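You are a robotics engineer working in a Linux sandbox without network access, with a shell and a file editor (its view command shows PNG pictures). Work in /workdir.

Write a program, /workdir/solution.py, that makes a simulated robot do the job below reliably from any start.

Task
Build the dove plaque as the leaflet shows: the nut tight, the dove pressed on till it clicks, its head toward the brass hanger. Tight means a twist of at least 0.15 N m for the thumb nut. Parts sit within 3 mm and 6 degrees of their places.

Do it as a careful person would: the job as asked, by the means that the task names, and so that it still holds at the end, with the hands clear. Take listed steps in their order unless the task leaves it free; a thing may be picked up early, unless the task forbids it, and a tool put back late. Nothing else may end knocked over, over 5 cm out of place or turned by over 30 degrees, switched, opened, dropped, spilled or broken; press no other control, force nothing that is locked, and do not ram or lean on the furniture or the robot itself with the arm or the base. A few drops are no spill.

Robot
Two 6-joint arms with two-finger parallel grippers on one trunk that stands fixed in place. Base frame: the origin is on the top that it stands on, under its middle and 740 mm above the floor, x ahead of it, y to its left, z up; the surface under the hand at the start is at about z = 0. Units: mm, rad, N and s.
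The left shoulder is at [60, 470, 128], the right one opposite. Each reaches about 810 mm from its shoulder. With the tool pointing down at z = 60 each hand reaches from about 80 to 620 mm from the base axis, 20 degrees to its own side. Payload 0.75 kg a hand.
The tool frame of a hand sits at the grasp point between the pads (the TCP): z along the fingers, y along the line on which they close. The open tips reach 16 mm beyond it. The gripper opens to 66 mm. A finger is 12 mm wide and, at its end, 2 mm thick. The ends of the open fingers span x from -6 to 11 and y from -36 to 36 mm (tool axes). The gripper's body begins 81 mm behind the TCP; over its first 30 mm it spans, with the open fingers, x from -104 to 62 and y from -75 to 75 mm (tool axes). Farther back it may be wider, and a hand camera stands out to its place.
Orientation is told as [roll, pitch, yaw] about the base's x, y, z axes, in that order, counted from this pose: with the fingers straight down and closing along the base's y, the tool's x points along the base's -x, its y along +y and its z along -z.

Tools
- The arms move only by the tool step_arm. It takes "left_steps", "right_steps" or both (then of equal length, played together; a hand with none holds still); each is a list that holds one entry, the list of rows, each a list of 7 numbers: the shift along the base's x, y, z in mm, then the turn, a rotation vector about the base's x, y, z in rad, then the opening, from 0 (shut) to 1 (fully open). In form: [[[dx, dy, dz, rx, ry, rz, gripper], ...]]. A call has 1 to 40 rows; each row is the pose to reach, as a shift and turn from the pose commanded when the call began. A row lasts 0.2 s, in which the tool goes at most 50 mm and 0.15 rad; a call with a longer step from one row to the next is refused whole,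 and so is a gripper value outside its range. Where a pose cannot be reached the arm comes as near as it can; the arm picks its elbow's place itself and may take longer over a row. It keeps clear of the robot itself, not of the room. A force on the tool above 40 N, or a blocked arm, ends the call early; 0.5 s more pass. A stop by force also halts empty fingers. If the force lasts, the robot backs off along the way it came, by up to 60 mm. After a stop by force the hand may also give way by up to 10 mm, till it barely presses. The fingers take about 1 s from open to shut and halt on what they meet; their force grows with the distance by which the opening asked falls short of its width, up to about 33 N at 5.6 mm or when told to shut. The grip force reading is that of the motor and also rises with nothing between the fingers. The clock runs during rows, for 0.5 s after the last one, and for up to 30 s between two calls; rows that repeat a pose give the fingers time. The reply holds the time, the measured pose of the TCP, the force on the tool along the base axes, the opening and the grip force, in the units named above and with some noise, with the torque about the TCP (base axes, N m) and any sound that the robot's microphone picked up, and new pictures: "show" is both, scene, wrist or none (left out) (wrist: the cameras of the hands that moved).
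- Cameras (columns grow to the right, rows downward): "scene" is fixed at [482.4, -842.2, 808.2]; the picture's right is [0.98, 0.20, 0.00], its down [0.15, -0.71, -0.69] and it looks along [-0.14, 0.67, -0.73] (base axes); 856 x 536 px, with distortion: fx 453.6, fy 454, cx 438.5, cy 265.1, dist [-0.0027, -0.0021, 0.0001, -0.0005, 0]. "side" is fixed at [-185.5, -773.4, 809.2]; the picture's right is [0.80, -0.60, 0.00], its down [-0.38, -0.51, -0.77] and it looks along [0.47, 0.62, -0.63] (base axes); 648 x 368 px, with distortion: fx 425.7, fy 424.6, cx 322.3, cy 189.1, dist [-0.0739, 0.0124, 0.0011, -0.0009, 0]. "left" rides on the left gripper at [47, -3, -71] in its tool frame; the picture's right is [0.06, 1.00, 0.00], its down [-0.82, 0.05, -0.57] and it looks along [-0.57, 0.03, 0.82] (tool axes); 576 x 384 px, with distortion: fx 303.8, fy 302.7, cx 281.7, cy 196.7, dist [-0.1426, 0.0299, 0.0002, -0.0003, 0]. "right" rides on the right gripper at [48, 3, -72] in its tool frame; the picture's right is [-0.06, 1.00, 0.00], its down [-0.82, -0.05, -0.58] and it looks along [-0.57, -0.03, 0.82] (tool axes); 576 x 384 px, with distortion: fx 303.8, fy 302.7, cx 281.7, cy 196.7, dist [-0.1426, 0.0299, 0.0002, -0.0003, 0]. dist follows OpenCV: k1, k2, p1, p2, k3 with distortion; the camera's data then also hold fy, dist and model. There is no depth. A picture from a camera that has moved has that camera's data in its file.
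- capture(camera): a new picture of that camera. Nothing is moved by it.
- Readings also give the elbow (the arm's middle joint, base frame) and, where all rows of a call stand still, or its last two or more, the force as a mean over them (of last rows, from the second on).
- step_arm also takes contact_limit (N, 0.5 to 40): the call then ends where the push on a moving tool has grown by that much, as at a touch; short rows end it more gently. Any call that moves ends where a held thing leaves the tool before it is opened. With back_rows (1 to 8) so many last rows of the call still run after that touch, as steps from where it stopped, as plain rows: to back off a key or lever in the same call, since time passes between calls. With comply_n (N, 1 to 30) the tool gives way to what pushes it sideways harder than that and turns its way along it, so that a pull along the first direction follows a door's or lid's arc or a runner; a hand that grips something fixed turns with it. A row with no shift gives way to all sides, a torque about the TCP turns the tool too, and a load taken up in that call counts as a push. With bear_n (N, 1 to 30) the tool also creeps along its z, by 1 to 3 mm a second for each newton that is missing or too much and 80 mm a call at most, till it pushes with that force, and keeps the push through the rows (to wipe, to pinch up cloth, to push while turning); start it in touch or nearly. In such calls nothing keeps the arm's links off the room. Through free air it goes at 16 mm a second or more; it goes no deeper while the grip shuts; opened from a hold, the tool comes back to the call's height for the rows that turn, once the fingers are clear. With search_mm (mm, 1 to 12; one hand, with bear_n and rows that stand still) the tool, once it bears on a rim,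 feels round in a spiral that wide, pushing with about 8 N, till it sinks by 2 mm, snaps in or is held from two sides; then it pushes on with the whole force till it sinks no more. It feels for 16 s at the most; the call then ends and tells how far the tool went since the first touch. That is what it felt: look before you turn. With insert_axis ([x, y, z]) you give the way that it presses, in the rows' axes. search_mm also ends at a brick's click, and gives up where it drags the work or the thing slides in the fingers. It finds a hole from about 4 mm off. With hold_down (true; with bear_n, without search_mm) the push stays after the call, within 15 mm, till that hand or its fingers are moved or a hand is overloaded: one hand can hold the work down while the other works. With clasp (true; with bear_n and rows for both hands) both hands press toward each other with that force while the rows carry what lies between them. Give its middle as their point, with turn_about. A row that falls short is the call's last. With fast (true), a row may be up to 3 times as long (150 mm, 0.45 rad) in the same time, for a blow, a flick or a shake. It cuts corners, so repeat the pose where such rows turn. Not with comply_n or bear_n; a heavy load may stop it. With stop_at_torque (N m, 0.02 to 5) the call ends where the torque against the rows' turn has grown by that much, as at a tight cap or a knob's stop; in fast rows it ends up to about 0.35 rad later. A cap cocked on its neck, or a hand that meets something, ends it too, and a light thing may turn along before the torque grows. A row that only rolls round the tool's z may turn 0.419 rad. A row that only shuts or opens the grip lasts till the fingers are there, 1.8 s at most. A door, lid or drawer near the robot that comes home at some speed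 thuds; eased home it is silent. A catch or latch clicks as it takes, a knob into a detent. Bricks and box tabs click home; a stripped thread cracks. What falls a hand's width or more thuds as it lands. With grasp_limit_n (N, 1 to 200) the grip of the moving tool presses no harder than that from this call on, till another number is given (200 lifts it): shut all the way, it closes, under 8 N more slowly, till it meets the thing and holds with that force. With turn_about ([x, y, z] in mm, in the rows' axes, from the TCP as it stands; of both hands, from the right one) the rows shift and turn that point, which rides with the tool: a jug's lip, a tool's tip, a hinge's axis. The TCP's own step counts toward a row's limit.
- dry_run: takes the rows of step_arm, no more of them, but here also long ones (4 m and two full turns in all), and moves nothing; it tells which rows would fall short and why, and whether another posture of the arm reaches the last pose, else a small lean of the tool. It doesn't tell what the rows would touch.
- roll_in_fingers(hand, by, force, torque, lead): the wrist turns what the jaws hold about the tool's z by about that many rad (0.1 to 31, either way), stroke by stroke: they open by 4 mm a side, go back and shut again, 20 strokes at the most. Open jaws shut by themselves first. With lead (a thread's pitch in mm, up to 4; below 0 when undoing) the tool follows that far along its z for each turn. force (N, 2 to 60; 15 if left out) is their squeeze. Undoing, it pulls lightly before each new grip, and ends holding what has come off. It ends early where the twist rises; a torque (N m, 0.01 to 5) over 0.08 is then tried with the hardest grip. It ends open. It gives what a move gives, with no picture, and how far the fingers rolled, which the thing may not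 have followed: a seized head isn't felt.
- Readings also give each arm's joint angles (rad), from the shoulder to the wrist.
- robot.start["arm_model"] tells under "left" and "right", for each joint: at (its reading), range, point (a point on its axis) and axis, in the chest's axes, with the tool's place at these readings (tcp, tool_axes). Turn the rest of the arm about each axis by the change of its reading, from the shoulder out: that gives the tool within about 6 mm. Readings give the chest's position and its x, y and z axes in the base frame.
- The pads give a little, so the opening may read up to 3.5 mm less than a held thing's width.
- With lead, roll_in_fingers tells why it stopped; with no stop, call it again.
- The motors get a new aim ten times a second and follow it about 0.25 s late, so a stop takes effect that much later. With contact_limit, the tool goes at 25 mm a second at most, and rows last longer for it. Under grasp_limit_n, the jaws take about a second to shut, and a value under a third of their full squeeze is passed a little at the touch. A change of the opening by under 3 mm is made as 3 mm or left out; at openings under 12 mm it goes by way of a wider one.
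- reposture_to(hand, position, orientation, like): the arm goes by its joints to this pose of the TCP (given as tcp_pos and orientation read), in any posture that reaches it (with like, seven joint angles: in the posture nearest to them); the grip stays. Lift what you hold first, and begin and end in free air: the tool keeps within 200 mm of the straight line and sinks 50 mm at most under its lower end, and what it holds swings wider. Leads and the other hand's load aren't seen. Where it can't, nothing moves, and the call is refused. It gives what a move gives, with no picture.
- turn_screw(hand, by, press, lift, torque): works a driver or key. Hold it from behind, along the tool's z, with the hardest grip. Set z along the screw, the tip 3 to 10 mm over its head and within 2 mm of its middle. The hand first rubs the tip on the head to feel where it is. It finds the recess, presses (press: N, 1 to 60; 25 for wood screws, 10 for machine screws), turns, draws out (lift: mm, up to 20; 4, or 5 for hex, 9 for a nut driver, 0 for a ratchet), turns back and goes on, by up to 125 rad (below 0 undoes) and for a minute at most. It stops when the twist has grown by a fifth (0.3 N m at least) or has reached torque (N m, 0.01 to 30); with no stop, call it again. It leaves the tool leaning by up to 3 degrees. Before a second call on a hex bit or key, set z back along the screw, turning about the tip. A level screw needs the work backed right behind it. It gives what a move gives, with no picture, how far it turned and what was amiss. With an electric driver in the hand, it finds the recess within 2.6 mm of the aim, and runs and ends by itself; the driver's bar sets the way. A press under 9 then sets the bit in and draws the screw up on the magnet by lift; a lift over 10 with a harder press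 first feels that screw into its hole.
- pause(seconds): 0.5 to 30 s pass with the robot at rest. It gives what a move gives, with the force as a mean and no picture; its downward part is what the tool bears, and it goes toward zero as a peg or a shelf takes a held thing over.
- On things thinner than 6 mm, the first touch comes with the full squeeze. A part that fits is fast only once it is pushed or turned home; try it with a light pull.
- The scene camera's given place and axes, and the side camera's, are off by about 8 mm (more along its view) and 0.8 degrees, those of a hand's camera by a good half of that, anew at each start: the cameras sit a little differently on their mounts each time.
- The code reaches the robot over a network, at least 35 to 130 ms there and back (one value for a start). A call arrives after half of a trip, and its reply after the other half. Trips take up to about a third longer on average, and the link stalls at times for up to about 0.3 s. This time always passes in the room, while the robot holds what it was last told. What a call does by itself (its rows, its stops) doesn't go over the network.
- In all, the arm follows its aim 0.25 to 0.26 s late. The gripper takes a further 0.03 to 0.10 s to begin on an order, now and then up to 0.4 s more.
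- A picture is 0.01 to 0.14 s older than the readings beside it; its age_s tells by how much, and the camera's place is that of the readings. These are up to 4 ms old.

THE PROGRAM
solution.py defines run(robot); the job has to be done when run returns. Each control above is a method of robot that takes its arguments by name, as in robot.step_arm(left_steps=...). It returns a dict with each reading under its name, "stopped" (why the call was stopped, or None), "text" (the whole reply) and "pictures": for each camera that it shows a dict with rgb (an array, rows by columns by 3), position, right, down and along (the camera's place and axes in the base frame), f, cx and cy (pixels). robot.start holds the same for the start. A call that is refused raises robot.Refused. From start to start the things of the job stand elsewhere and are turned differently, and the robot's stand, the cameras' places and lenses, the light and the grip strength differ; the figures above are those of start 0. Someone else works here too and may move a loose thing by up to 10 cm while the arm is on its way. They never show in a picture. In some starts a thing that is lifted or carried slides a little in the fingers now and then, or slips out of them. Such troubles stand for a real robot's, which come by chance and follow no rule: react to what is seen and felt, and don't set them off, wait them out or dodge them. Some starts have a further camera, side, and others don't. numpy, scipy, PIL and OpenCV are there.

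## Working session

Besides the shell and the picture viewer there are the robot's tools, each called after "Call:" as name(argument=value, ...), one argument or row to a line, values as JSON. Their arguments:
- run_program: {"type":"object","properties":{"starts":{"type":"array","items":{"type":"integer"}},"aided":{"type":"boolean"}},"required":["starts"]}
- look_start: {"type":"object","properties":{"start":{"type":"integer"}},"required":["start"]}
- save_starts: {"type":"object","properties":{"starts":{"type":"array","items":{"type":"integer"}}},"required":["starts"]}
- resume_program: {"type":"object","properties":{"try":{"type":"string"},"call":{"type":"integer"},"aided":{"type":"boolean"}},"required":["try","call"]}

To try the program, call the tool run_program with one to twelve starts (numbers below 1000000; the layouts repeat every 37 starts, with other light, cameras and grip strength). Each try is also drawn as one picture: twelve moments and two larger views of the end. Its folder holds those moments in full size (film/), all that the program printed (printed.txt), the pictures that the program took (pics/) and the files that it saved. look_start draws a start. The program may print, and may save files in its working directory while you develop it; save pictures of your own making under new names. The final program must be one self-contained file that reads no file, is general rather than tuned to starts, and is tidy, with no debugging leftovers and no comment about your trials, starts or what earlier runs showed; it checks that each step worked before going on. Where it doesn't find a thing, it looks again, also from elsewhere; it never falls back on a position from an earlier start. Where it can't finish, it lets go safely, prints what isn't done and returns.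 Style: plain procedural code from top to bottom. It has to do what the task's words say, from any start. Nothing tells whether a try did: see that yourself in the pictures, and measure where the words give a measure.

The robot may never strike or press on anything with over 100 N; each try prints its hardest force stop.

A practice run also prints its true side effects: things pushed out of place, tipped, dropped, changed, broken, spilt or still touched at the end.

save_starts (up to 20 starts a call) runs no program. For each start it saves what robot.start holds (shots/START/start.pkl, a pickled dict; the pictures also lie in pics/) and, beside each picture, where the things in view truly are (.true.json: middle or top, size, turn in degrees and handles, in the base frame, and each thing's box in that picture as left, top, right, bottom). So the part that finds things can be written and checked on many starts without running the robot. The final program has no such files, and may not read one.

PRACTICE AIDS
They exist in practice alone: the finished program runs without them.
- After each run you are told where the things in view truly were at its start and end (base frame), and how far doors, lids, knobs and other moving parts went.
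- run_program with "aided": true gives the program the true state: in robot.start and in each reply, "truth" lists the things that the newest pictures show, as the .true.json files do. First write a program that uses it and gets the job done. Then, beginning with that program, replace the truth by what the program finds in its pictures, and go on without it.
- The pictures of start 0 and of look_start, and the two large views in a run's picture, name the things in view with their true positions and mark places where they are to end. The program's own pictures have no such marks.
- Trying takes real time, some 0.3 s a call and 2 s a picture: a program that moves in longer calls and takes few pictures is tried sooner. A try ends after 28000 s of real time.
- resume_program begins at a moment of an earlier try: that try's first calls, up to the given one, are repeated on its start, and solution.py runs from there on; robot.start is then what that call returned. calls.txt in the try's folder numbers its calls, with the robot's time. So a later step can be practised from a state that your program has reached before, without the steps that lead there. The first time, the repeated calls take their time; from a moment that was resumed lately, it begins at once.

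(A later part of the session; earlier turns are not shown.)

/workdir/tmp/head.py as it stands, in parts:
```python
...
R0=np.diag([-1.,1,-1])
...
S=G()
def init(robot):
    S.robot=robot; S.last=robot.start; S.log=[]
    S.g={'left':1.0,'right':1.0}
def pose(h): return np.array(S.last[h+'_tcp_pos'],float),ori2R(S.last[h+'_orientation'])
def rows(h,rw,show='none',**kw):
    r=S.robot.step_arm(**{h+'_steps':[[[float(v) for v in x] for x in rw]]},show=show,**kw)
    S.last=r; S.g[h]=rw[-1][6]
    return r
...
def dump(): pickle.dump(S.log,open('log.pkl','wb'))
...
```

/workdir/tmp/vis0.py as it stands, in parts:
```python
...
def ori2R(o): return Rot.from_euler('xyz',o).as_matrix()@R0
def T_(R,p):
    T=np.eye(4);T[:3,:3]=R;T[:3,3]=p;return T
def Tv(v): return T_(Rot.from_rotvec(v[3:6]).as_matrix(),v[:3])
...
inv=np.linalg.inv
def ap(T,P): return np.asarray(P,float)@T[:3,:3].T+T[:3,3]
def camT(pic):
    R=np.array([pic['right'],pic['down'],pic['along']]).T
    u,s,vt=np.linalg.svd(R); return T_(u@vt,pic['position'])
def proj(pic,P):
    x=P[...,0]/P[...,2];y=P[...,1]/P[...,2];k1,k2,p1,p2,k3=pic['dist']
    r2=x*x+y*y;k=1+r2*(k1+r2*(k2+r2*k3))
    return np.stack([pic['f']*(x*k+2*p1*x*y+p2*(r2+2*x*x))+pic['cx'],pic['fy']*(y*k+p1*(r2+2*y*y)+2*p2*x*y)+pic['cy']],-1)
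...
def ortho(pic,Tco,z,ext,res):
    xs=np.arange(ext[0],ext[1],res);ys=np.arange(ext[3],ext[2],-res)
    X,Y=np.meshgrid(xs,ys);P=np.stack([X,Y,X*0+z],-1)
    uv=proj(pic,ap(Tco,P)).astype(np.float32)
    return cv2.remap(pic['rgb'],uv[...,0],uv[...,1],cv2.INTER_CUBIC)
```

View /workdir/tmp/a.png

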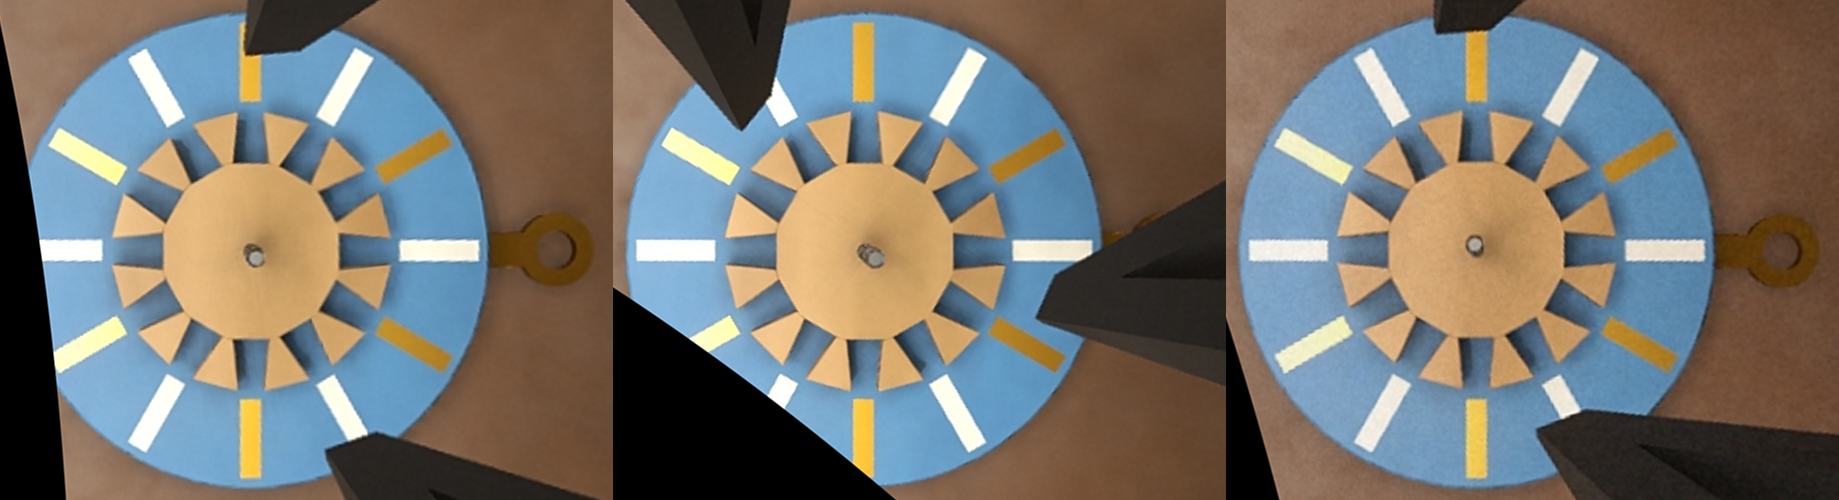

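```bash
cd /workdir; cat >> tmp/vis0.py <<'E'
def seg(a,b,step=1.5,trim=1.0):
    a=np.array(a,float);b=np.array(b,float);L=np.linalg.norm(b-a);n=max(1,int(round((L-2*trim)/step)))
    s=(trim+(np.arange(n)+.5)*(L-2*trim)/n)/L
    return a+s[:,None]*(b-a),np.tile((b-a)/L,(n,1))
def segn(a,b,n,tr=0.12):
    a=np.array(a,float);b=np.array(b,float);s=np.linspace(tr,1-tr,n)
    return a+s[:,None]*(b-a),np.tile((b-a)/np.linalg.norm(b-a),(n,1))
def rotz(P,a): return np.asarray(P)@Rot.from_rotvec([0,0,a]).as_matrix().T
def find_edges(F,uv,nr,rng,thr):
    s=np.arange(-rng-1,rng+1.01,0.25)
    pts=uv[:,None]+nr[:,None]*s[None,:,None]
    pr=map_coordinates(F,[pts[...,1],pts[...,0]],order=3,mode='nearest')
    g=gaussian_filter1d(pr,2.0,axis=1,order=1)[:,4:-4]*4;s=s[4:-4]
    k=np.clip(g.argmax(1),1,len(s)-2);i=np.arange(len(uv))
    a,b,c=g[i,k-1],g[i,k],g[i,k+1]
    o=s[k]+0.25*np.clip(0.5*(a-c)/np.minimum(a-2*b+c,-1e-9),-1,1)
    ok=(b>thr)&(b>=a)&(b>=c)&(uv[:,0]>3)&(uv[:,1]>3)&(uv[:,0]<F.shape[1]-4)&(uv[:,1]<F.shape[0]-4)
    return o,ok,b
def pnorm(pic,T,P,D):
    uv=proj(pic,ap(T,P));t=proj(pic,ap(T,P+0.1*D))-uv;t/=np.linalg.norm(t,axis=1)[:,None]
    return uv,np.c_[t[:,1],-t[:,0]]   # points to the left of D seen from above
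E
cat > tmp/p2.py <<'E'
import sys; sys.path.insert(0,'tmp')
from vis0 import *
L=pickle.load(open('runs/004_start27/log.pkl','rb'));out=pickle.load(open('tmp/p1.pkl','rb'))
names='s0 sw ww rim h rin yin rout yout'.split()
g0=np.array([15.7,4,4,95,10,33,7.5,52,5.5])
def model(g):
    s0,sw,ww,rim,h,rin,yin,rout,yout=g
    P=[];D=[];K=[]
    def add(a,b,n,k,an):
        p,d=segn(a,b,n);P.append(rotz(p,an));D.append(rotz(d,an));K.extend([k]*n)
    for i in range(12):
        an=i*np.pi/6;w=sw if i%2 else ww
        c=[(75-s0,-w,0),(75+s0,-w,0),(75+s0,w,0),(75-s0,w,0)]
        for j in range(4): add(c[j],c[(j+1)%4],[12,3][j%2],0,an)
        add((rout,-yout,h),(rin,-yin,h),8,1,an);add((rin,-yin,h),(rin,yin,h),6,1,an);add((rin,yin,h),(rout,yout,h),8,1,an)
        add((rout,yout,h),rotz([rout,-yout,h],np.pi/6),8,1,an)
    return np.vstack(P),np.vstack(D),np.array(K)
ids=list(out);x=np.r_[g0,np.concatenate([out[i] for i in ids])]
for rng in (4,2,1.5,1):
    P,D,K=model(x[:9]);obs=[]
    for j,i in enumerate(ids):
        pic=L[i][2]['pictures'][L[i][1]];im=pic['rgb'].astype(float)
        uv,nr=pnorm(pic,Tv(x[9+6*j:15+6*j]),P,D)
        o,ok,b=find_edges(im[...,0]+0.3*im[...,1]-0.4*im[...,2],uv,nr,rng,12)
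        dark=cv2.dilate((im.max(2)<50).astype(np.uint8),np.ones((3,3)))
        ok&=map_coordinates(dark,uv.T[::-1],order=0)==0
        obs.append((pic,ok,(uv+nr*o[:,None])[ok],nr[ok]))
    def res(x):
        P,D,K=model(x[:9])
        return np.concatenate([((proj(pic,ap(Tv(x[9+6*j:15+6*j]),P[ok]))-q)*n).sum(1) for j,(pic,ok,q,n) in enumerate(obs)]+[[x[3]-95]])
    f=least_squares(res,x,loss='cauchy',f_scale=0.3,x_scale='jac',max_nfev=12);x=f.x
    print(dict(zip(names,np.round(x[:9],2).tolist())),len(f.fun),np.median(np.abs(f.fun)))
out={i:x[9+6*j:15+6*j] for j,i in enumerate(ids)};pickle.dump(out,open('tmp/p2.pkl','wb'))
a=np.radians(-12);c=np.array([236,-13,8])-22*np.array([np.cos(a),np.sin(a),0]);Tp=Tv(np.r_[c,0,0,a])
for i in ids:
    pic=L[i][2]['pictures'][L[i][1]];l=L[i][3];h=L[i][1]
    Tc=Tp@inv(Tv(out[i]));Tn=camT(pic);Tt=T_(ori2R(l[h+'_orientation']),l[h+'_tcp_pos'])
    Tt2=Tc@inv(Tn)@Tt
    print(i,h,'cam',Tc[:3,3]-Tn[:3,3],'tcp',Tt2[:3,3]-Tt[:3,3],'rot',np.degrees(Rot.from_matrix(Tc[:3,:3]@Tn[:3,:3].T).as_rotvec()),l[h+'_joint angles'],l[h+'_contact_force'])
ims=[]
for i in (2,33):
    pic=L[i][2]['pictures'][L[i][1]];ims.append(ortho(pic,Tv(out[i]),x[4],(-10,100,-45,45),0.125))
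cv2.imwrite('tmp/a.png',np.hstack(ims)[...,::-1])
E
python3 tmp/p2.py
```

```text
{'s0': 15.71, 'sw': 4.15, 'ww': 4.15, 'rim': 95.0, 'h': 7.47, 'rin': 33.9, 'yin': 7.01, 'rout': 53.93, 'yout': 5.04} 9233 0.087365206298053
{'s0': 15.71, 'sw': 4.15, 'ww': 4.15, 'rim': 95.0, 'h': 7.46, 'rin': 33.9, 'yin': 7.01, 'rout': 53.93, 'yout': 5.05} 9104 0.08575955630581433
{'s0': 15.71, 'sw': 4.15, 'ww': 4.15, 'rim': 95.0, 'h': 7.46, 'rin': 33.9, 'yin': 7.01, 'rout': 53.93, 'yout': 5.05} 9092 0.08548012202683103
{'s0': 15.71, 'sw': 4.15, 'ww': 4.15, 'rim': 95.0, 'h': 7.46, 'rin': 33.9, 'yin': 7.01, 'rout': 53.93, 'yout': 5.05} 9047 0.0849337940537256
0 right cam [-4.94  8.13 -0.57] tcp [-1.26  9.04  0.26] rot [ 0.7  -2.55 -0.3 ] [1.082, 0.618, 0.0, 0.927, 0.333, 1.766, 1.124] [-12.2, -22.0, -7.5]
1 right cam [-8.93  8.18 -0.46] tcp [-5.44  9.85  0.44] rot [ 1.23 -2.36 -0.41] [1.178, 0.942, 0.0, 0.44, 0.161, 2.114, 0.435] [6.7, 12.8, 4.8]
2 right cam [-8.    5.85  1.68] tcp [-5.68  8.06  3.22] rot [ 1.59 -2.09  0.6 ] [1.251, 0.508, 0.0, 1.194, -0.01, 1.536, -0.155] [7.5, 21.6, 2.4]
3 right cam [-8.27  8.41  3.77] tcp [-7.07 12.02  6.75] rot [ 2.21 -1.9   1.41] [1.489, 0.225, 0.0, 1.623, -0.293, 1.173, 1.194] [0.7, 16.7, 3.3]
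4 right cam [-4.37  7.72  3.35] tcp [-0.81  9.55  3.93] rot [ 1.23 -2.58  0.57] [1.285, 0.515, 0.0, 1.183, 0.002, 1.447, 2.093] [-6.8, -18.2, -5.2]
5 right cam [-3.21  4.45  5.39] tcp [0.2  5.6  4.89] rot [ 0.84 -2.18  0.69] [1.199, 0.251, 0.0, 1.592, 0.122, 1.019, 2.752] [6.3, 15.3, 2.7]
6 right cam [-7.78  5.46  3.11] tcp [-8.56  7.58  6.27] rot [ 1.84 -1.68  1.59] [1.272, -0.119, 0.0, 2.149, -0.054, 0.623, 0.103] [6.1, 12.7, 1.2]
28 left cam [ 2.12 -5.2   7.14] tcp [-1.5  -6.76  6.39] rot [-1.5   2.4   2.24] [1.101, 0.709, 0.0, 0.771, 0.335, 1.827, 1.161] [6.0, -13.1, 6.3]
29 left cam [-0.99 -4.91  6.41] tcp [-4.05 -6.26  6.11] rot [-1.17  2.29  1.62] [1.159, 1.025, 0.0, 0.227, 0.26, 2.187, 0.67] [-3.3, 6.6, 0.6]
30 left cam [-7.11  1.69  2.27] tcp [-8.74  0.51  2.72] rot [-1.12  2.49  2.43] [1.26, 0.579, 0.0, 1.084, -0.014, 1.581, -0.145] [6.2, -19.6, 1.2]
31 left cam [-5.91 -4.15  2.63] tcp [-7.73 -2.89  0.08] rot [-1.39  2.91  2.43] [1.492, 0.276, 0.0, 1.55, -0.291, 1.189, 1.189] [0.5, -16.9, 2.6]
32 left cam [ 5.62 -4.74  5.09] tcp [ 1.23 -5.68  2.86] rot [-1.71  2.27  2.4 ] [1.293, 0.583, 0.0, 1.068, 0.003, 1.499, 2.096] [-5.1, 14.3, -0.8]
33 left cam [9.76 2.3  5.21] tcp [ 5.48 -0.53  4.7 ] rot [-1.79  2.19  2.87] [1.215, 0.3, 0.0, 1.517, 0.108, 1.037, 2.777] [5.1, -16.5, 0.4]
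34 left cam [-8.72  1.49  1.74] tcp [-7.36  2.02  1.83] rot [-1.38  3.05  2.87] [1.29, -0.072, 0.0, 2.1, -0.077, 0.62, 0.138] [4.8, -13.4, 0.8]
```

```bash
cd /workdir; cat > tmp/p3.py <<'E'
import sys; sys.path.insert(0,'tmp')
from vis0 import *
L=pickle.load(open('runs/004_start27/log.pkl','rb'))
err={'right':(np.radians([1.0,-2.4,0]),[-5,8,0]),'left':(np.radians([-1.3,2.4,2.2]),[0,-4,5])}
ims=[]
for i,c,yaw,z,ext in [(7,(340,-177),-18,12,(-55,55,-28,28)),(8,(340,-177),-18,12,(-55,55,-28,28)),(17,(235,318),1,12,(-65,65,-28,28)),(18,(235,318),1,12,(-65,65,-28,28))]:
    tag,h,r,l=L[i];pic=r['pictures'][h];Tc=camT(pic);Tc[:3,:3]=Rot.from_rotvec(err[h][0]).as_matrix()@Tc[:3,:3];Tc[:3,3]+=err[h][1]
    im=ortho(pic,inv(Tc)@Tv(np.r_[c,0,0,0,np.radians(yaw)]),z,(-70,70,-28,28),0.15);ims.append(im)
cv2.imwrite('tmp/a.png',np.vstack([np.hstack(ims[:2]),np.hstack(ims[2:])])[...,::-1])
E
python3 tmp/p3.py
```

```text
(no output)
```

View /workdir/tmp/a.png

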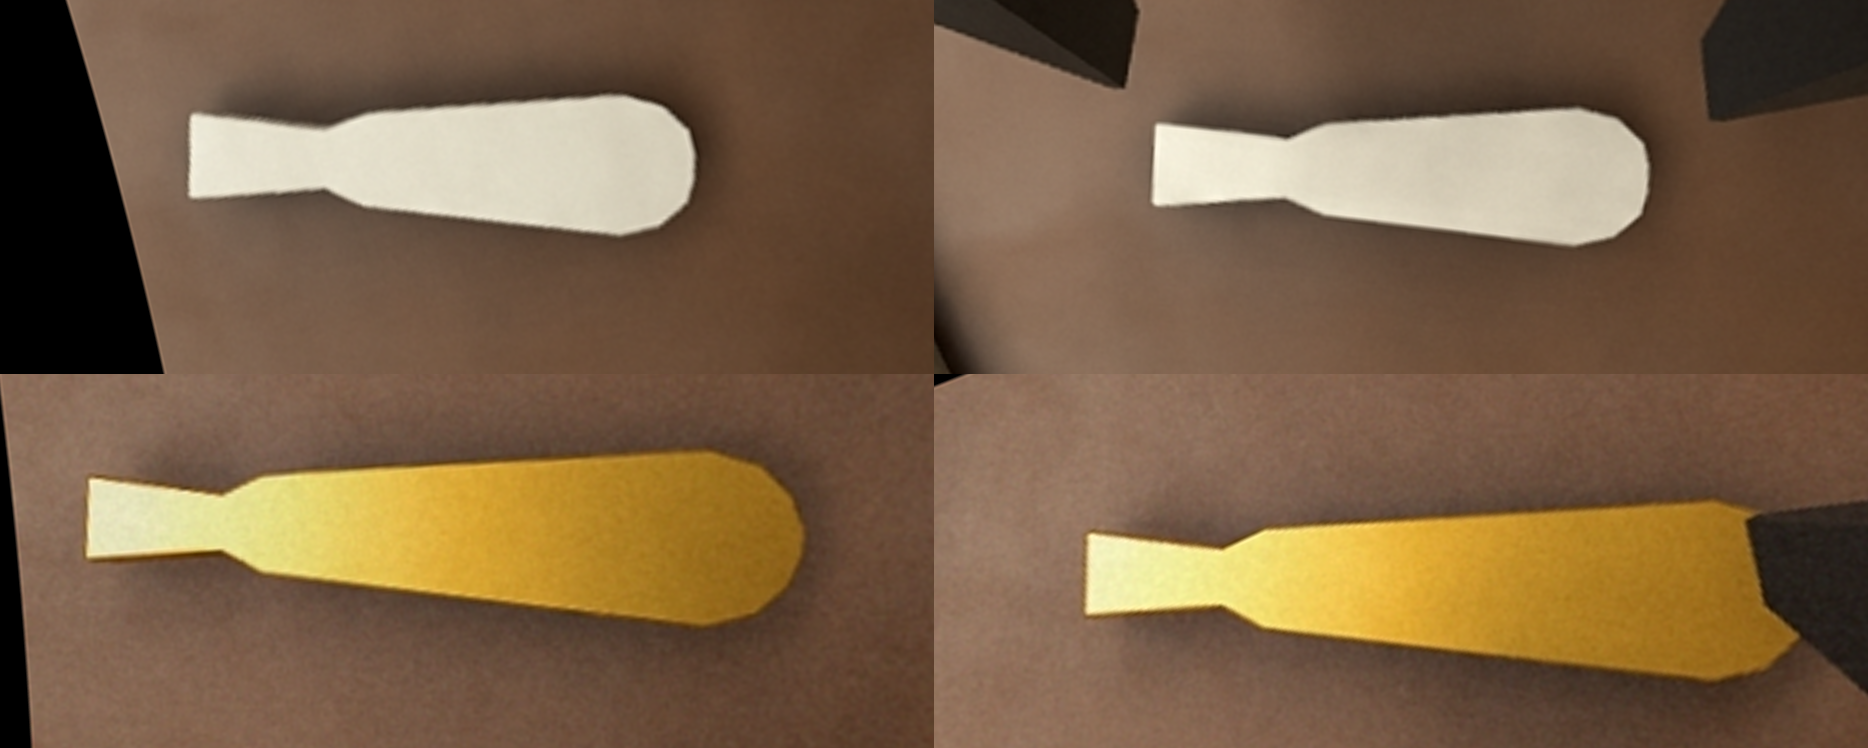

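```bash
cd /workdir; cat > tmp/arm0.py <<'E'
SH={'left':np.array([60.,470,128]),'right':np.array([60.,-470,128])}
TOOL0=np.array([[0,0,1.],[0,1,0],[-1,0,0]])
def rx(a): c,s=np.cos(a),np.sin(a); return np.array([[1,0,0],[0,c,-s],[0,s,c]])
def ry(a): c,s=np.cos(a),np.sin(a); return np.array([[c,0,s],[0,1,0],[-s,0,c]])
def rz(a): c,s=np.cos(a),np.sin(a); return np.array([[c,-s,0],[s,c,0],[0,0,1]])
def fk(h,q):
    A=rz(q[0])@ry(q[1]);B=A@ry(q[2]-np.pi/2);R=B@rx(q[3])@ry(q[4])@rx(q[5])@TOOL0
    return SH[h]+A@[59.55,0,300]+B@[300.,0,0]+R[:,2]*199.75,R
def ik(h,p,R):
    w=p-R[:,2]*199.75-SH[h];q1=np.arctan2(w[1],w[0]);r=np.hypot(w[0],w[1]);d=np.hypot(r,w[2])
    a=np.hypot(59.55,300);b=300.;off=np.arctan2(59.55,300)
    c=(d*d-a*a-b*b)/(2*a*b)
    if abs(c)>1: return None
    e=np.arccos(c);q2=np.arctan2(r,w[2])-np.arctan2(b*np.sin(e),a+b*np.cos(e))-off;q3=e+off
    M=(rz(q1)@ry(q2+q3-np.pi/2)).T@R@TOOL0.T
    return np.array([q1,q2,q3,np.arctan2(M[1,0],-M[2,0]),np.arccos(np.clip(M[0,0],-1,1)),np.arctan2(M[0,1],M[0,2])])
def jac(h,q):
    p,R=fk(h,q);J=np.zeros((6,6))
    for j in range(6):
        d=np.zeros(6);d[j]=1e-6;p2,R2=fk(h,q+d);J[:,j]=np.r_[p2-p,Rot.from_matrix(R2@R.T).as_rotvec()]*1e6
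    return J
E
cat tmp/head.py tmp/arm0.py > solution.py; cat >> solution.py <<'E'
def cmove(h,p,R,hold=0,**kw):
    p0,Rc=S.cmd[h]; d=p-p0; rv=Rot.from_matrix(R@Rc.T).as_rotvec()
    n=max(1,int(np.ceil(max(np.linalg.norm(d)/40,np.linalg.norm(rv)/0.13))))
    r=rows(h,[[*(d*min(i,n)/n),*(rv*min(i,n)/n),S.g[h]] for i in range(1,n+1+hold)],**kw)
    S.cmd[h]=(p,R); S.rec.append((h,p,R,r)); return r
def run(robot):
    init(robot); S.cmd={h:pose(h) for h in SH}; S.rec=[]
    T=robot.start['truth']
    get=lambda n:[t for t in T if t['name']==n]
    pl=get('back plate')[0]; a=np.radians(pl['yaw']+90); c=np.array(pl['centre'])-22*np.array([np.cos(a),np.sin(a),0])
    rng=np.random.default_rng(0)
    cmove('left',np.array([300,420,250.]),R0)
    for h,yaw in(('right',0.6),('left',-0.6)):
        R=rz(yaw)@R0; p=c-R[:,0]*10; p[2]=120
        cmove(h,p,R,hold=2)
        q0=ik(h,p,R); print(q0,S.last[h+'_joint angles'])
        tri=np.r_[np.arange(0,12),np.arange(12,-12,-1),np.arange(-12,7)]*0.004
        for k,t in enumerate(tri):
            cmove(h,*fk(h,q0+t*np.array([1,-0.7,1,1,1,1])),show='wrist' if k%2==0 and h=='right' else 'none')
        for k in range(4):
            S.last=robot.pause(seconds=1.0*(k+1)); S.rec.append((h,*S.cmd[h],S.last))
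        for k in range(40):
            cmove(h,*fk(h,q0+rng.uniform(-1,1,6)*0.025),hold=k%2,show='wrist' if k%4==0 else 'none')
        cmove(h,np.array([300,-400 if h=='right' else 400,250.]),R0)
    pickle.dump(S.rec,open('rec.pkl','wb'))
E
```

```text
(no output)
```

Call:
run_program(
  starts=[27,11,33],
  aided=true,
)

```text
start 27: the program ran to its end; ended at 189 s after 203 calls; force stops 0; side effects: none; picture: runs/005_start27/film.png
truly, at the start (base frame, mm): back plate middle [236.0, -13.0, 31.0], turned -102.0 degrees; long ray middle [48.0, 105.0, 6.0], turned -145.0 degrees; long ray middle [80.0, 329.0, 6.0], turned -26.0 degrees; long ray middle [235.0, 318.0, 6.0], turned 1.0 degrees; long ray middle [369.0, 138.0, 6.0], turned -150.0 degrees; long ray middle [401.0, 325.0, 6.0], turned -36.0 degrees; long ray middle [281.0, 254.0, 6.0], turned 177.0 degrees; short ray middle [340.0, -177.0, 6.0], turned -18.0 degrees; short ray middle [-44.0, -158.0, 6.0], turned -52.0 degrees; short ray middle [325.0, -451.0, 6.0], turned 83.0 degrees; short ray middle [252.0, -186.0, 6.0], turned 105.0 degrees; short ray middle [33.0, -346.0, 6.0], turned -11.0 degrees; short ray middle [472.0, -285.0, 6.0], turned 2.0 degrees; clamp disc middle [209.0, -371.0, 9.0], turned 97.0 degrees; thumb nut middle [160.0, -248.0, 6.0], turned -113.0 degrees; wooden dove middle [446.0, 464.0, 9.0], turned 23.0 degrees
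truly, at the end (base frame, mm): back plate middle [236.0, -13.0, 31.0], turned -102.0 degrees; long ray middle [48.0, 105.0, 6.0], turned -145.0 degrees; long ray middle [80.0, 329.0, 6.0], turned -26.0 degrees; long ray middle [235.0, 318.0, 6.0], turned 1.0 degrees; long ray middle [369.0, 138.0, 6.0], turned -150.0 degrees; long ray middle [401.0, 325.0, 6.0], turned -36.0 degrees; long ray middle [281.0, 254.0, 6.0], turned 177.0 degrees; short ray middle [340.0, -177.0, 6.0], turned -18.0 degrees; short ray middle [-44.0, -158.0, 6.0], turned -52.0 degrees; short ray middle [325.0, -451.0, 6.0], turned 83.0 degrees; short ray middle [252.0, -186.0, 6.0], turned 105.0 degrees; short ray middle [33.0, -346.0, 6.0], turned -11.0 degrees; short ray middle [472.0, -285.0, 6.0], turned 2.0 degrees; clamp disc middle [209.0, -371.0, 9.0], turned 97.0 degrees; thumb nut middle [160.0, -248.0, 6.0], turned -113.0 degrees; wooden dove middle [446.0, 464.0, 9.0], turned 23.0 degrees
[1.24 0.51 1.2  0.   1.43 0.64] [1.227, 0.489, 0.0, 1.204, 0.012, 1.438, 0.628]
[-1.25  0.57  1.1   0.    1.48 -0.65] [1.248, 0.555, 0.0, 1.121, 0.005, 1.466, 0.649]

start 11: the program ran to its end; ended at 209 s after 203 calls; force stops 0; side effects: none; picture: runs/005_start11/film.png
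truly, at the start (base frame, mm): back plate middle [212.0, 25.0, 31.0], turned 84.0 degrees; long ray middle [170.0, 192.0, 6.0], turned 14.0 degrees; long ray middle [187.0, 258.0, 6.0], turned 14.0 degrees; long ray middle [25.0, 210.0, 6.0], turned 99.0 degrees; long ray middle [389.0, 312.0, 6.0], turned 117.0 degrees; long ray middle [438.0, 109.0, 6.0], turned -115.0 degrees; long ray middle [304.0, 293.0, 6.0], turned 147.0 degrees; short ray middle [567.0, -175.0, 6.0], turned -11.0 degrees; short ray middle [204.0, -170.0, 6.0], turned 43.0 degrees; short ray middle [469.0, -193.0, 6.0], turned -125.0 degrees; short ray middle [355.0, -159.0, 6.0], turned 20.0 degrees; short ray middle [441.0, -54.0, 6.0], turned -116.0 degrees; short ray middle [325.0, -303.0, 6.0], turned -142.0 degrees; clamp disc middle [491.0, -421.0, 9.0], turned 160.0 degrees; thumb nut middle [436.0, -314.0, 6.0], turned 110.0 degrees; wooden dove middle [277.0, 437.0, 9.0], turned -48.0 degrees
truly, at the end (base frame, mm): back plate middle [212.0, 25.0, 31.0], turned 84.0 degrees; long ray middle [170.0, 192.0, 6.0], turned 14.0 degrees; long ray middle [187.0, 258.0, 6.0], turned 14.0 degrees; long ray middle [25.0, 210.0, 6.0], turned 99.0 degrees; long ray middle [389.0, 312.0, 6.0], turned 117.0 degrees; long ray middle [438.0, 109.0, 6.0], turned -115.0 degrees; long ray middle [304.0, 293.0, 6.0], turned 147.0 degrees; short ray middle [567.0, -175.0, 6.0], turned -11.0 degrees; short ray middle [204.0, -170.0, 6.0], turned 43.0 degrees; short ray middle [469.0, -193.0, 6.0], turned -125.0 degrees; short ray middle [355.0, -159.0, 6.0], turned 20.0 degrees; short ray middle [441.0, -54.0, 6.0], turned -116.0 degrees; short ray middle [325.0, -303.0, 6.0], turned -142.0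 degrees; clamp disc middle [491.0, -421.0, 9.0], turned 160.0 degrees; thumb nut middle [436.0, -314.0, 6.0], turned 110.0 degrees; wooden dove middle [277.0, 437.0, 9.0], turned -48.0 degrees
[1.22 0.66 0.94 0.   1.54 0.62] [1.211, 0.634, 0.0, 0.962, 0.016, 1.536, 0.614]
[-1.19  0.48  1.24  0.    1.42 -0.59] [1.187, 0.464, 0.0, 1.271, 0.003, 1.401, 0.592]

start 33: the program ran to its end; ended at 198 s after 203 calls; force stops 0; side effects: none; picture: runs/005_start33/film.png
truly, at the start (base frame, mm): back plate middle [236.0, 3.0, 31.0], turned 24.0 degrees; long ray middle [330.0, 318.0, 6.0], turned -166.0 degrees; long ray middle [192.0, 183.0, 6.0], turned 16.0 degrees; long ray middle [94.0, 258.0, 6.0], turned -5.0 degrees; long ray middle [416.0, 96.0, 6.0], turned 13.0 degrees; long ray middle [311.0, 246.0, 6.0], turned -13.0 degrees; long ray middle [445.0, 222.0, 6.0], turned 89.0 degrees; short ray middle [322.0, -266.0, 6.0], turned -147.0 degrees; short ray middle [122.0, -277.0, 6.0], turned -7.0 degrees; short ray middle [582.0, -350.0, 6.0], turned -79.0 degrees; short ray middle [433.0, -267.0, 6.0], turned 56.0 degrees; short ray middle [420.0, 12.0, 6.0], turned 126.0 degrees; short ray middle [425.0, -163.0, 6.0], turned 162.0 degrees; clamp disc middle [464.0, -464.0, 9.0], turned -40.0 degrees; thumb nut middle [515.0, -316.0, 6.0], turned -63.0 degrees; wooden dove middle [251.0, 423.0, 9.0], turned 67.0 degrees
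truly, at the end (base frame, mm): back plate middle [236.0, 3.0, 31.0], turned 24.0 degrees; long ray middle [330.0, 318.0, 6.0], turned -166.0 degrees; long ray middle [192.0, 183.0, 6.0], turned 16.0 degrees; long ray middle [94.0, 258.0, 6.0], turned -5.0 degrees; long ray middle [416.0, 96.0, 6.0], turned 13.0 degrees; long ray middle [311.0, 246.0, 6.0], turned -13.0 degrees; long ray middle [445.0, 222.0, 6.0], turned 89.0 degrees; short ray middle [322.0, -266.0, 6.0], turned -147.0 degrees; short ray middle [122.0, -277.0, 6.0], turned -7.0 degrees; short ray middle [582.0, -350.0, 6.0], turned -79.0 degrees; short ray middle [433.0, -267.0, 6.0], turned 56.0 degrees; short ray middle [420.0, 12.0, 6.0], turned 126.0 degrees; short ray middle [425.0, -163.0, 6.0], turned 162.0 degrees; clamp disc middle [464.0, -464.0, 9.0], turned -40.0 degrees; thumb nut middle [515.0, -316.0, 6.0], turned -63.0 degrees; wooden dove middle [251.0, 423.0, 9.0], turned 67.0 degrees
[1.17 0.52 1.19 0.   1.44 0.57] [1.162, 0.506, 0.0, 1.176, 0.007, 1.447, 0.567]
[-1.2   0.65  0.95  0.    1.54 -0.6 ] [1.196, 0.628, 0.0, 1.009, 0.002, 1.501, 0.602]
```

```bash
cd /workdir; cat > tmp/h1.py <<'E'
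import sys; sys.path.insert(0,'tmp')
from vis0 import *
exec(open('tmp/arm0.py').read())
try:
    import matplotlib; matplotlib.use('Agg'); import matplotlib.pyplot as plt
except Exception as e: print(e); raise
fig,ax=plt.subplots(4,6,figsize=(20,11))
for row,(s,hh) in enumerate([(27,'right'),(27,'left'),(11,'right'),(33,'left')]):
    rec=[x for x in pickle.load(open(f'runs/005_start{s}/rec.pkl','rb'))[1:] if x[0]==hh][:-1]
    qc=np.array([ik(h,p,R) for h,p,R,r in rec]);qm=np.array([ik(h,np.array(r[h+'_tcp_pos']),ori2R(r[h+'_orientation'])) for h,p,R,r in rec])
    for j in range(6):
        ax[row,j].plot(1000*(qc[:60,j]-qc[0,j]),1000*(qm[:60,j]-qc[0,j]),'.-');ax[row,j].plot(1000*(qc[60:,j]-qc[0,j]),1000*(qm[60:,j]-qc[0,j]),'r.');ax[row,j].grid()
plt.tight_layout();plt.savefig('tmp/a.png',dpi=85)
E
python3 tmp/h1.py
```

```text
No module named 'matplotlib'Traceback (most recent call last):
  File "/workdir/tmp/h1.py", line 5, in <module>
    import matplotlib; matplotlib.use('Agg'); import matplotlib.pyplot as plt
    ^^^^^^^^^^^^^^^^^
ModuleNotFoundError: No module named 'matplotlib'
```

```bash
cd /workdir; cat > tmp/plot.py <<'E'
import numpy as np,cv2
def plot(series,W=300,H=240,title=''):
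    im=np.full((H,W,3),255,np.uint8)
    X=np.concatenate([s[0] for s in series]);Y=np.concatenate([s[1] for s in series])
    x0,x1,y0,y1=X.min(),X.max(),Y.min(),Y.max()
    f=lambda x,y:(int(10+(x-x0)/(x1-x0+1e-9)*(W-20)),int(H-18-(y-y0)/(y1-y0+1e-9)*(H-36)))
    cv2.line(im,f(x0,0),f(x1,0),(200,200,200));cv2.line(im,f(0,y0),f(0,y1),(200,200,200))
    for k,s in enumerate(series):
        c=[(200,0,0),(0,0,220),(0,150,0),(0,150,200),(150,0,150),(0,0,0)][k%6];P=[f(a,b) for a,b in zip(s[0],s[1])]
        for i,p in enumerate(P):
            cv2.circle(im,p,2,c,-1)
            if i and len(s)>2: cv2.line(im,P[i-1],p,c)
    cv2.putText(im,f'{title} y {y0:.3g}..{y1:.3g}',(3,12),0,0.4,(0,0,0));cv2.putText(im,f'x {x0:.3g}..{x1:.3g}',(3,H-4),0,0.4,(0,0,0))
    cv2.rectangle(im,(0,0),(W-1,H-1),(0,0,0));return im
def grid(ims,cols,out='tmp/a.png'):
    ims=list(ims)
    while len(ims)%cols: ims.append(ims[0]*0)
    cv2.imwrite(out,np.vstack([np.hstack(ims[i:i+cols]) for i in range(0,len(ims),cols)]))
E
cat > tmp/h1.py <<'E'
import sys; sys.path.insert(0,'tmp')
from vis0 import *
from plot import *
exec(open('tmp/arm0.py').read())
ims=[]
for row,(s,hh) in enumerate([(27,'right'),(27,'left'),(11,'right'),(33,'left')]):
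    rec=[x for x in pickle.load(open(f'runs/005_start{s}/rec.pkl','rb'))[1:] if x[0]==hh][:-1]
    qc=np.array([ik(h,p,R) for h,p,R,r in rec]);qm=np.array([ik(h,np.array(r[h+'_tcp_pos']),ori2R(r[h+'_orientation'])) for h,p,R,r in rec])
    for j in range(6):
        ims.append(plot([(1000*(qc[:60,j]-qc[0,j]),1000*(qm[:60,j]-qc[0,j]),1),(1000*(qc[60:,j]-qc[0,j]),1000*(qm[60:,j]-qc[0,j]))],title=f'{s} {hh} q{j+1}'))
grid(ims,6)
E
python3 tmp/h1.py
```

```text
(no output)
```

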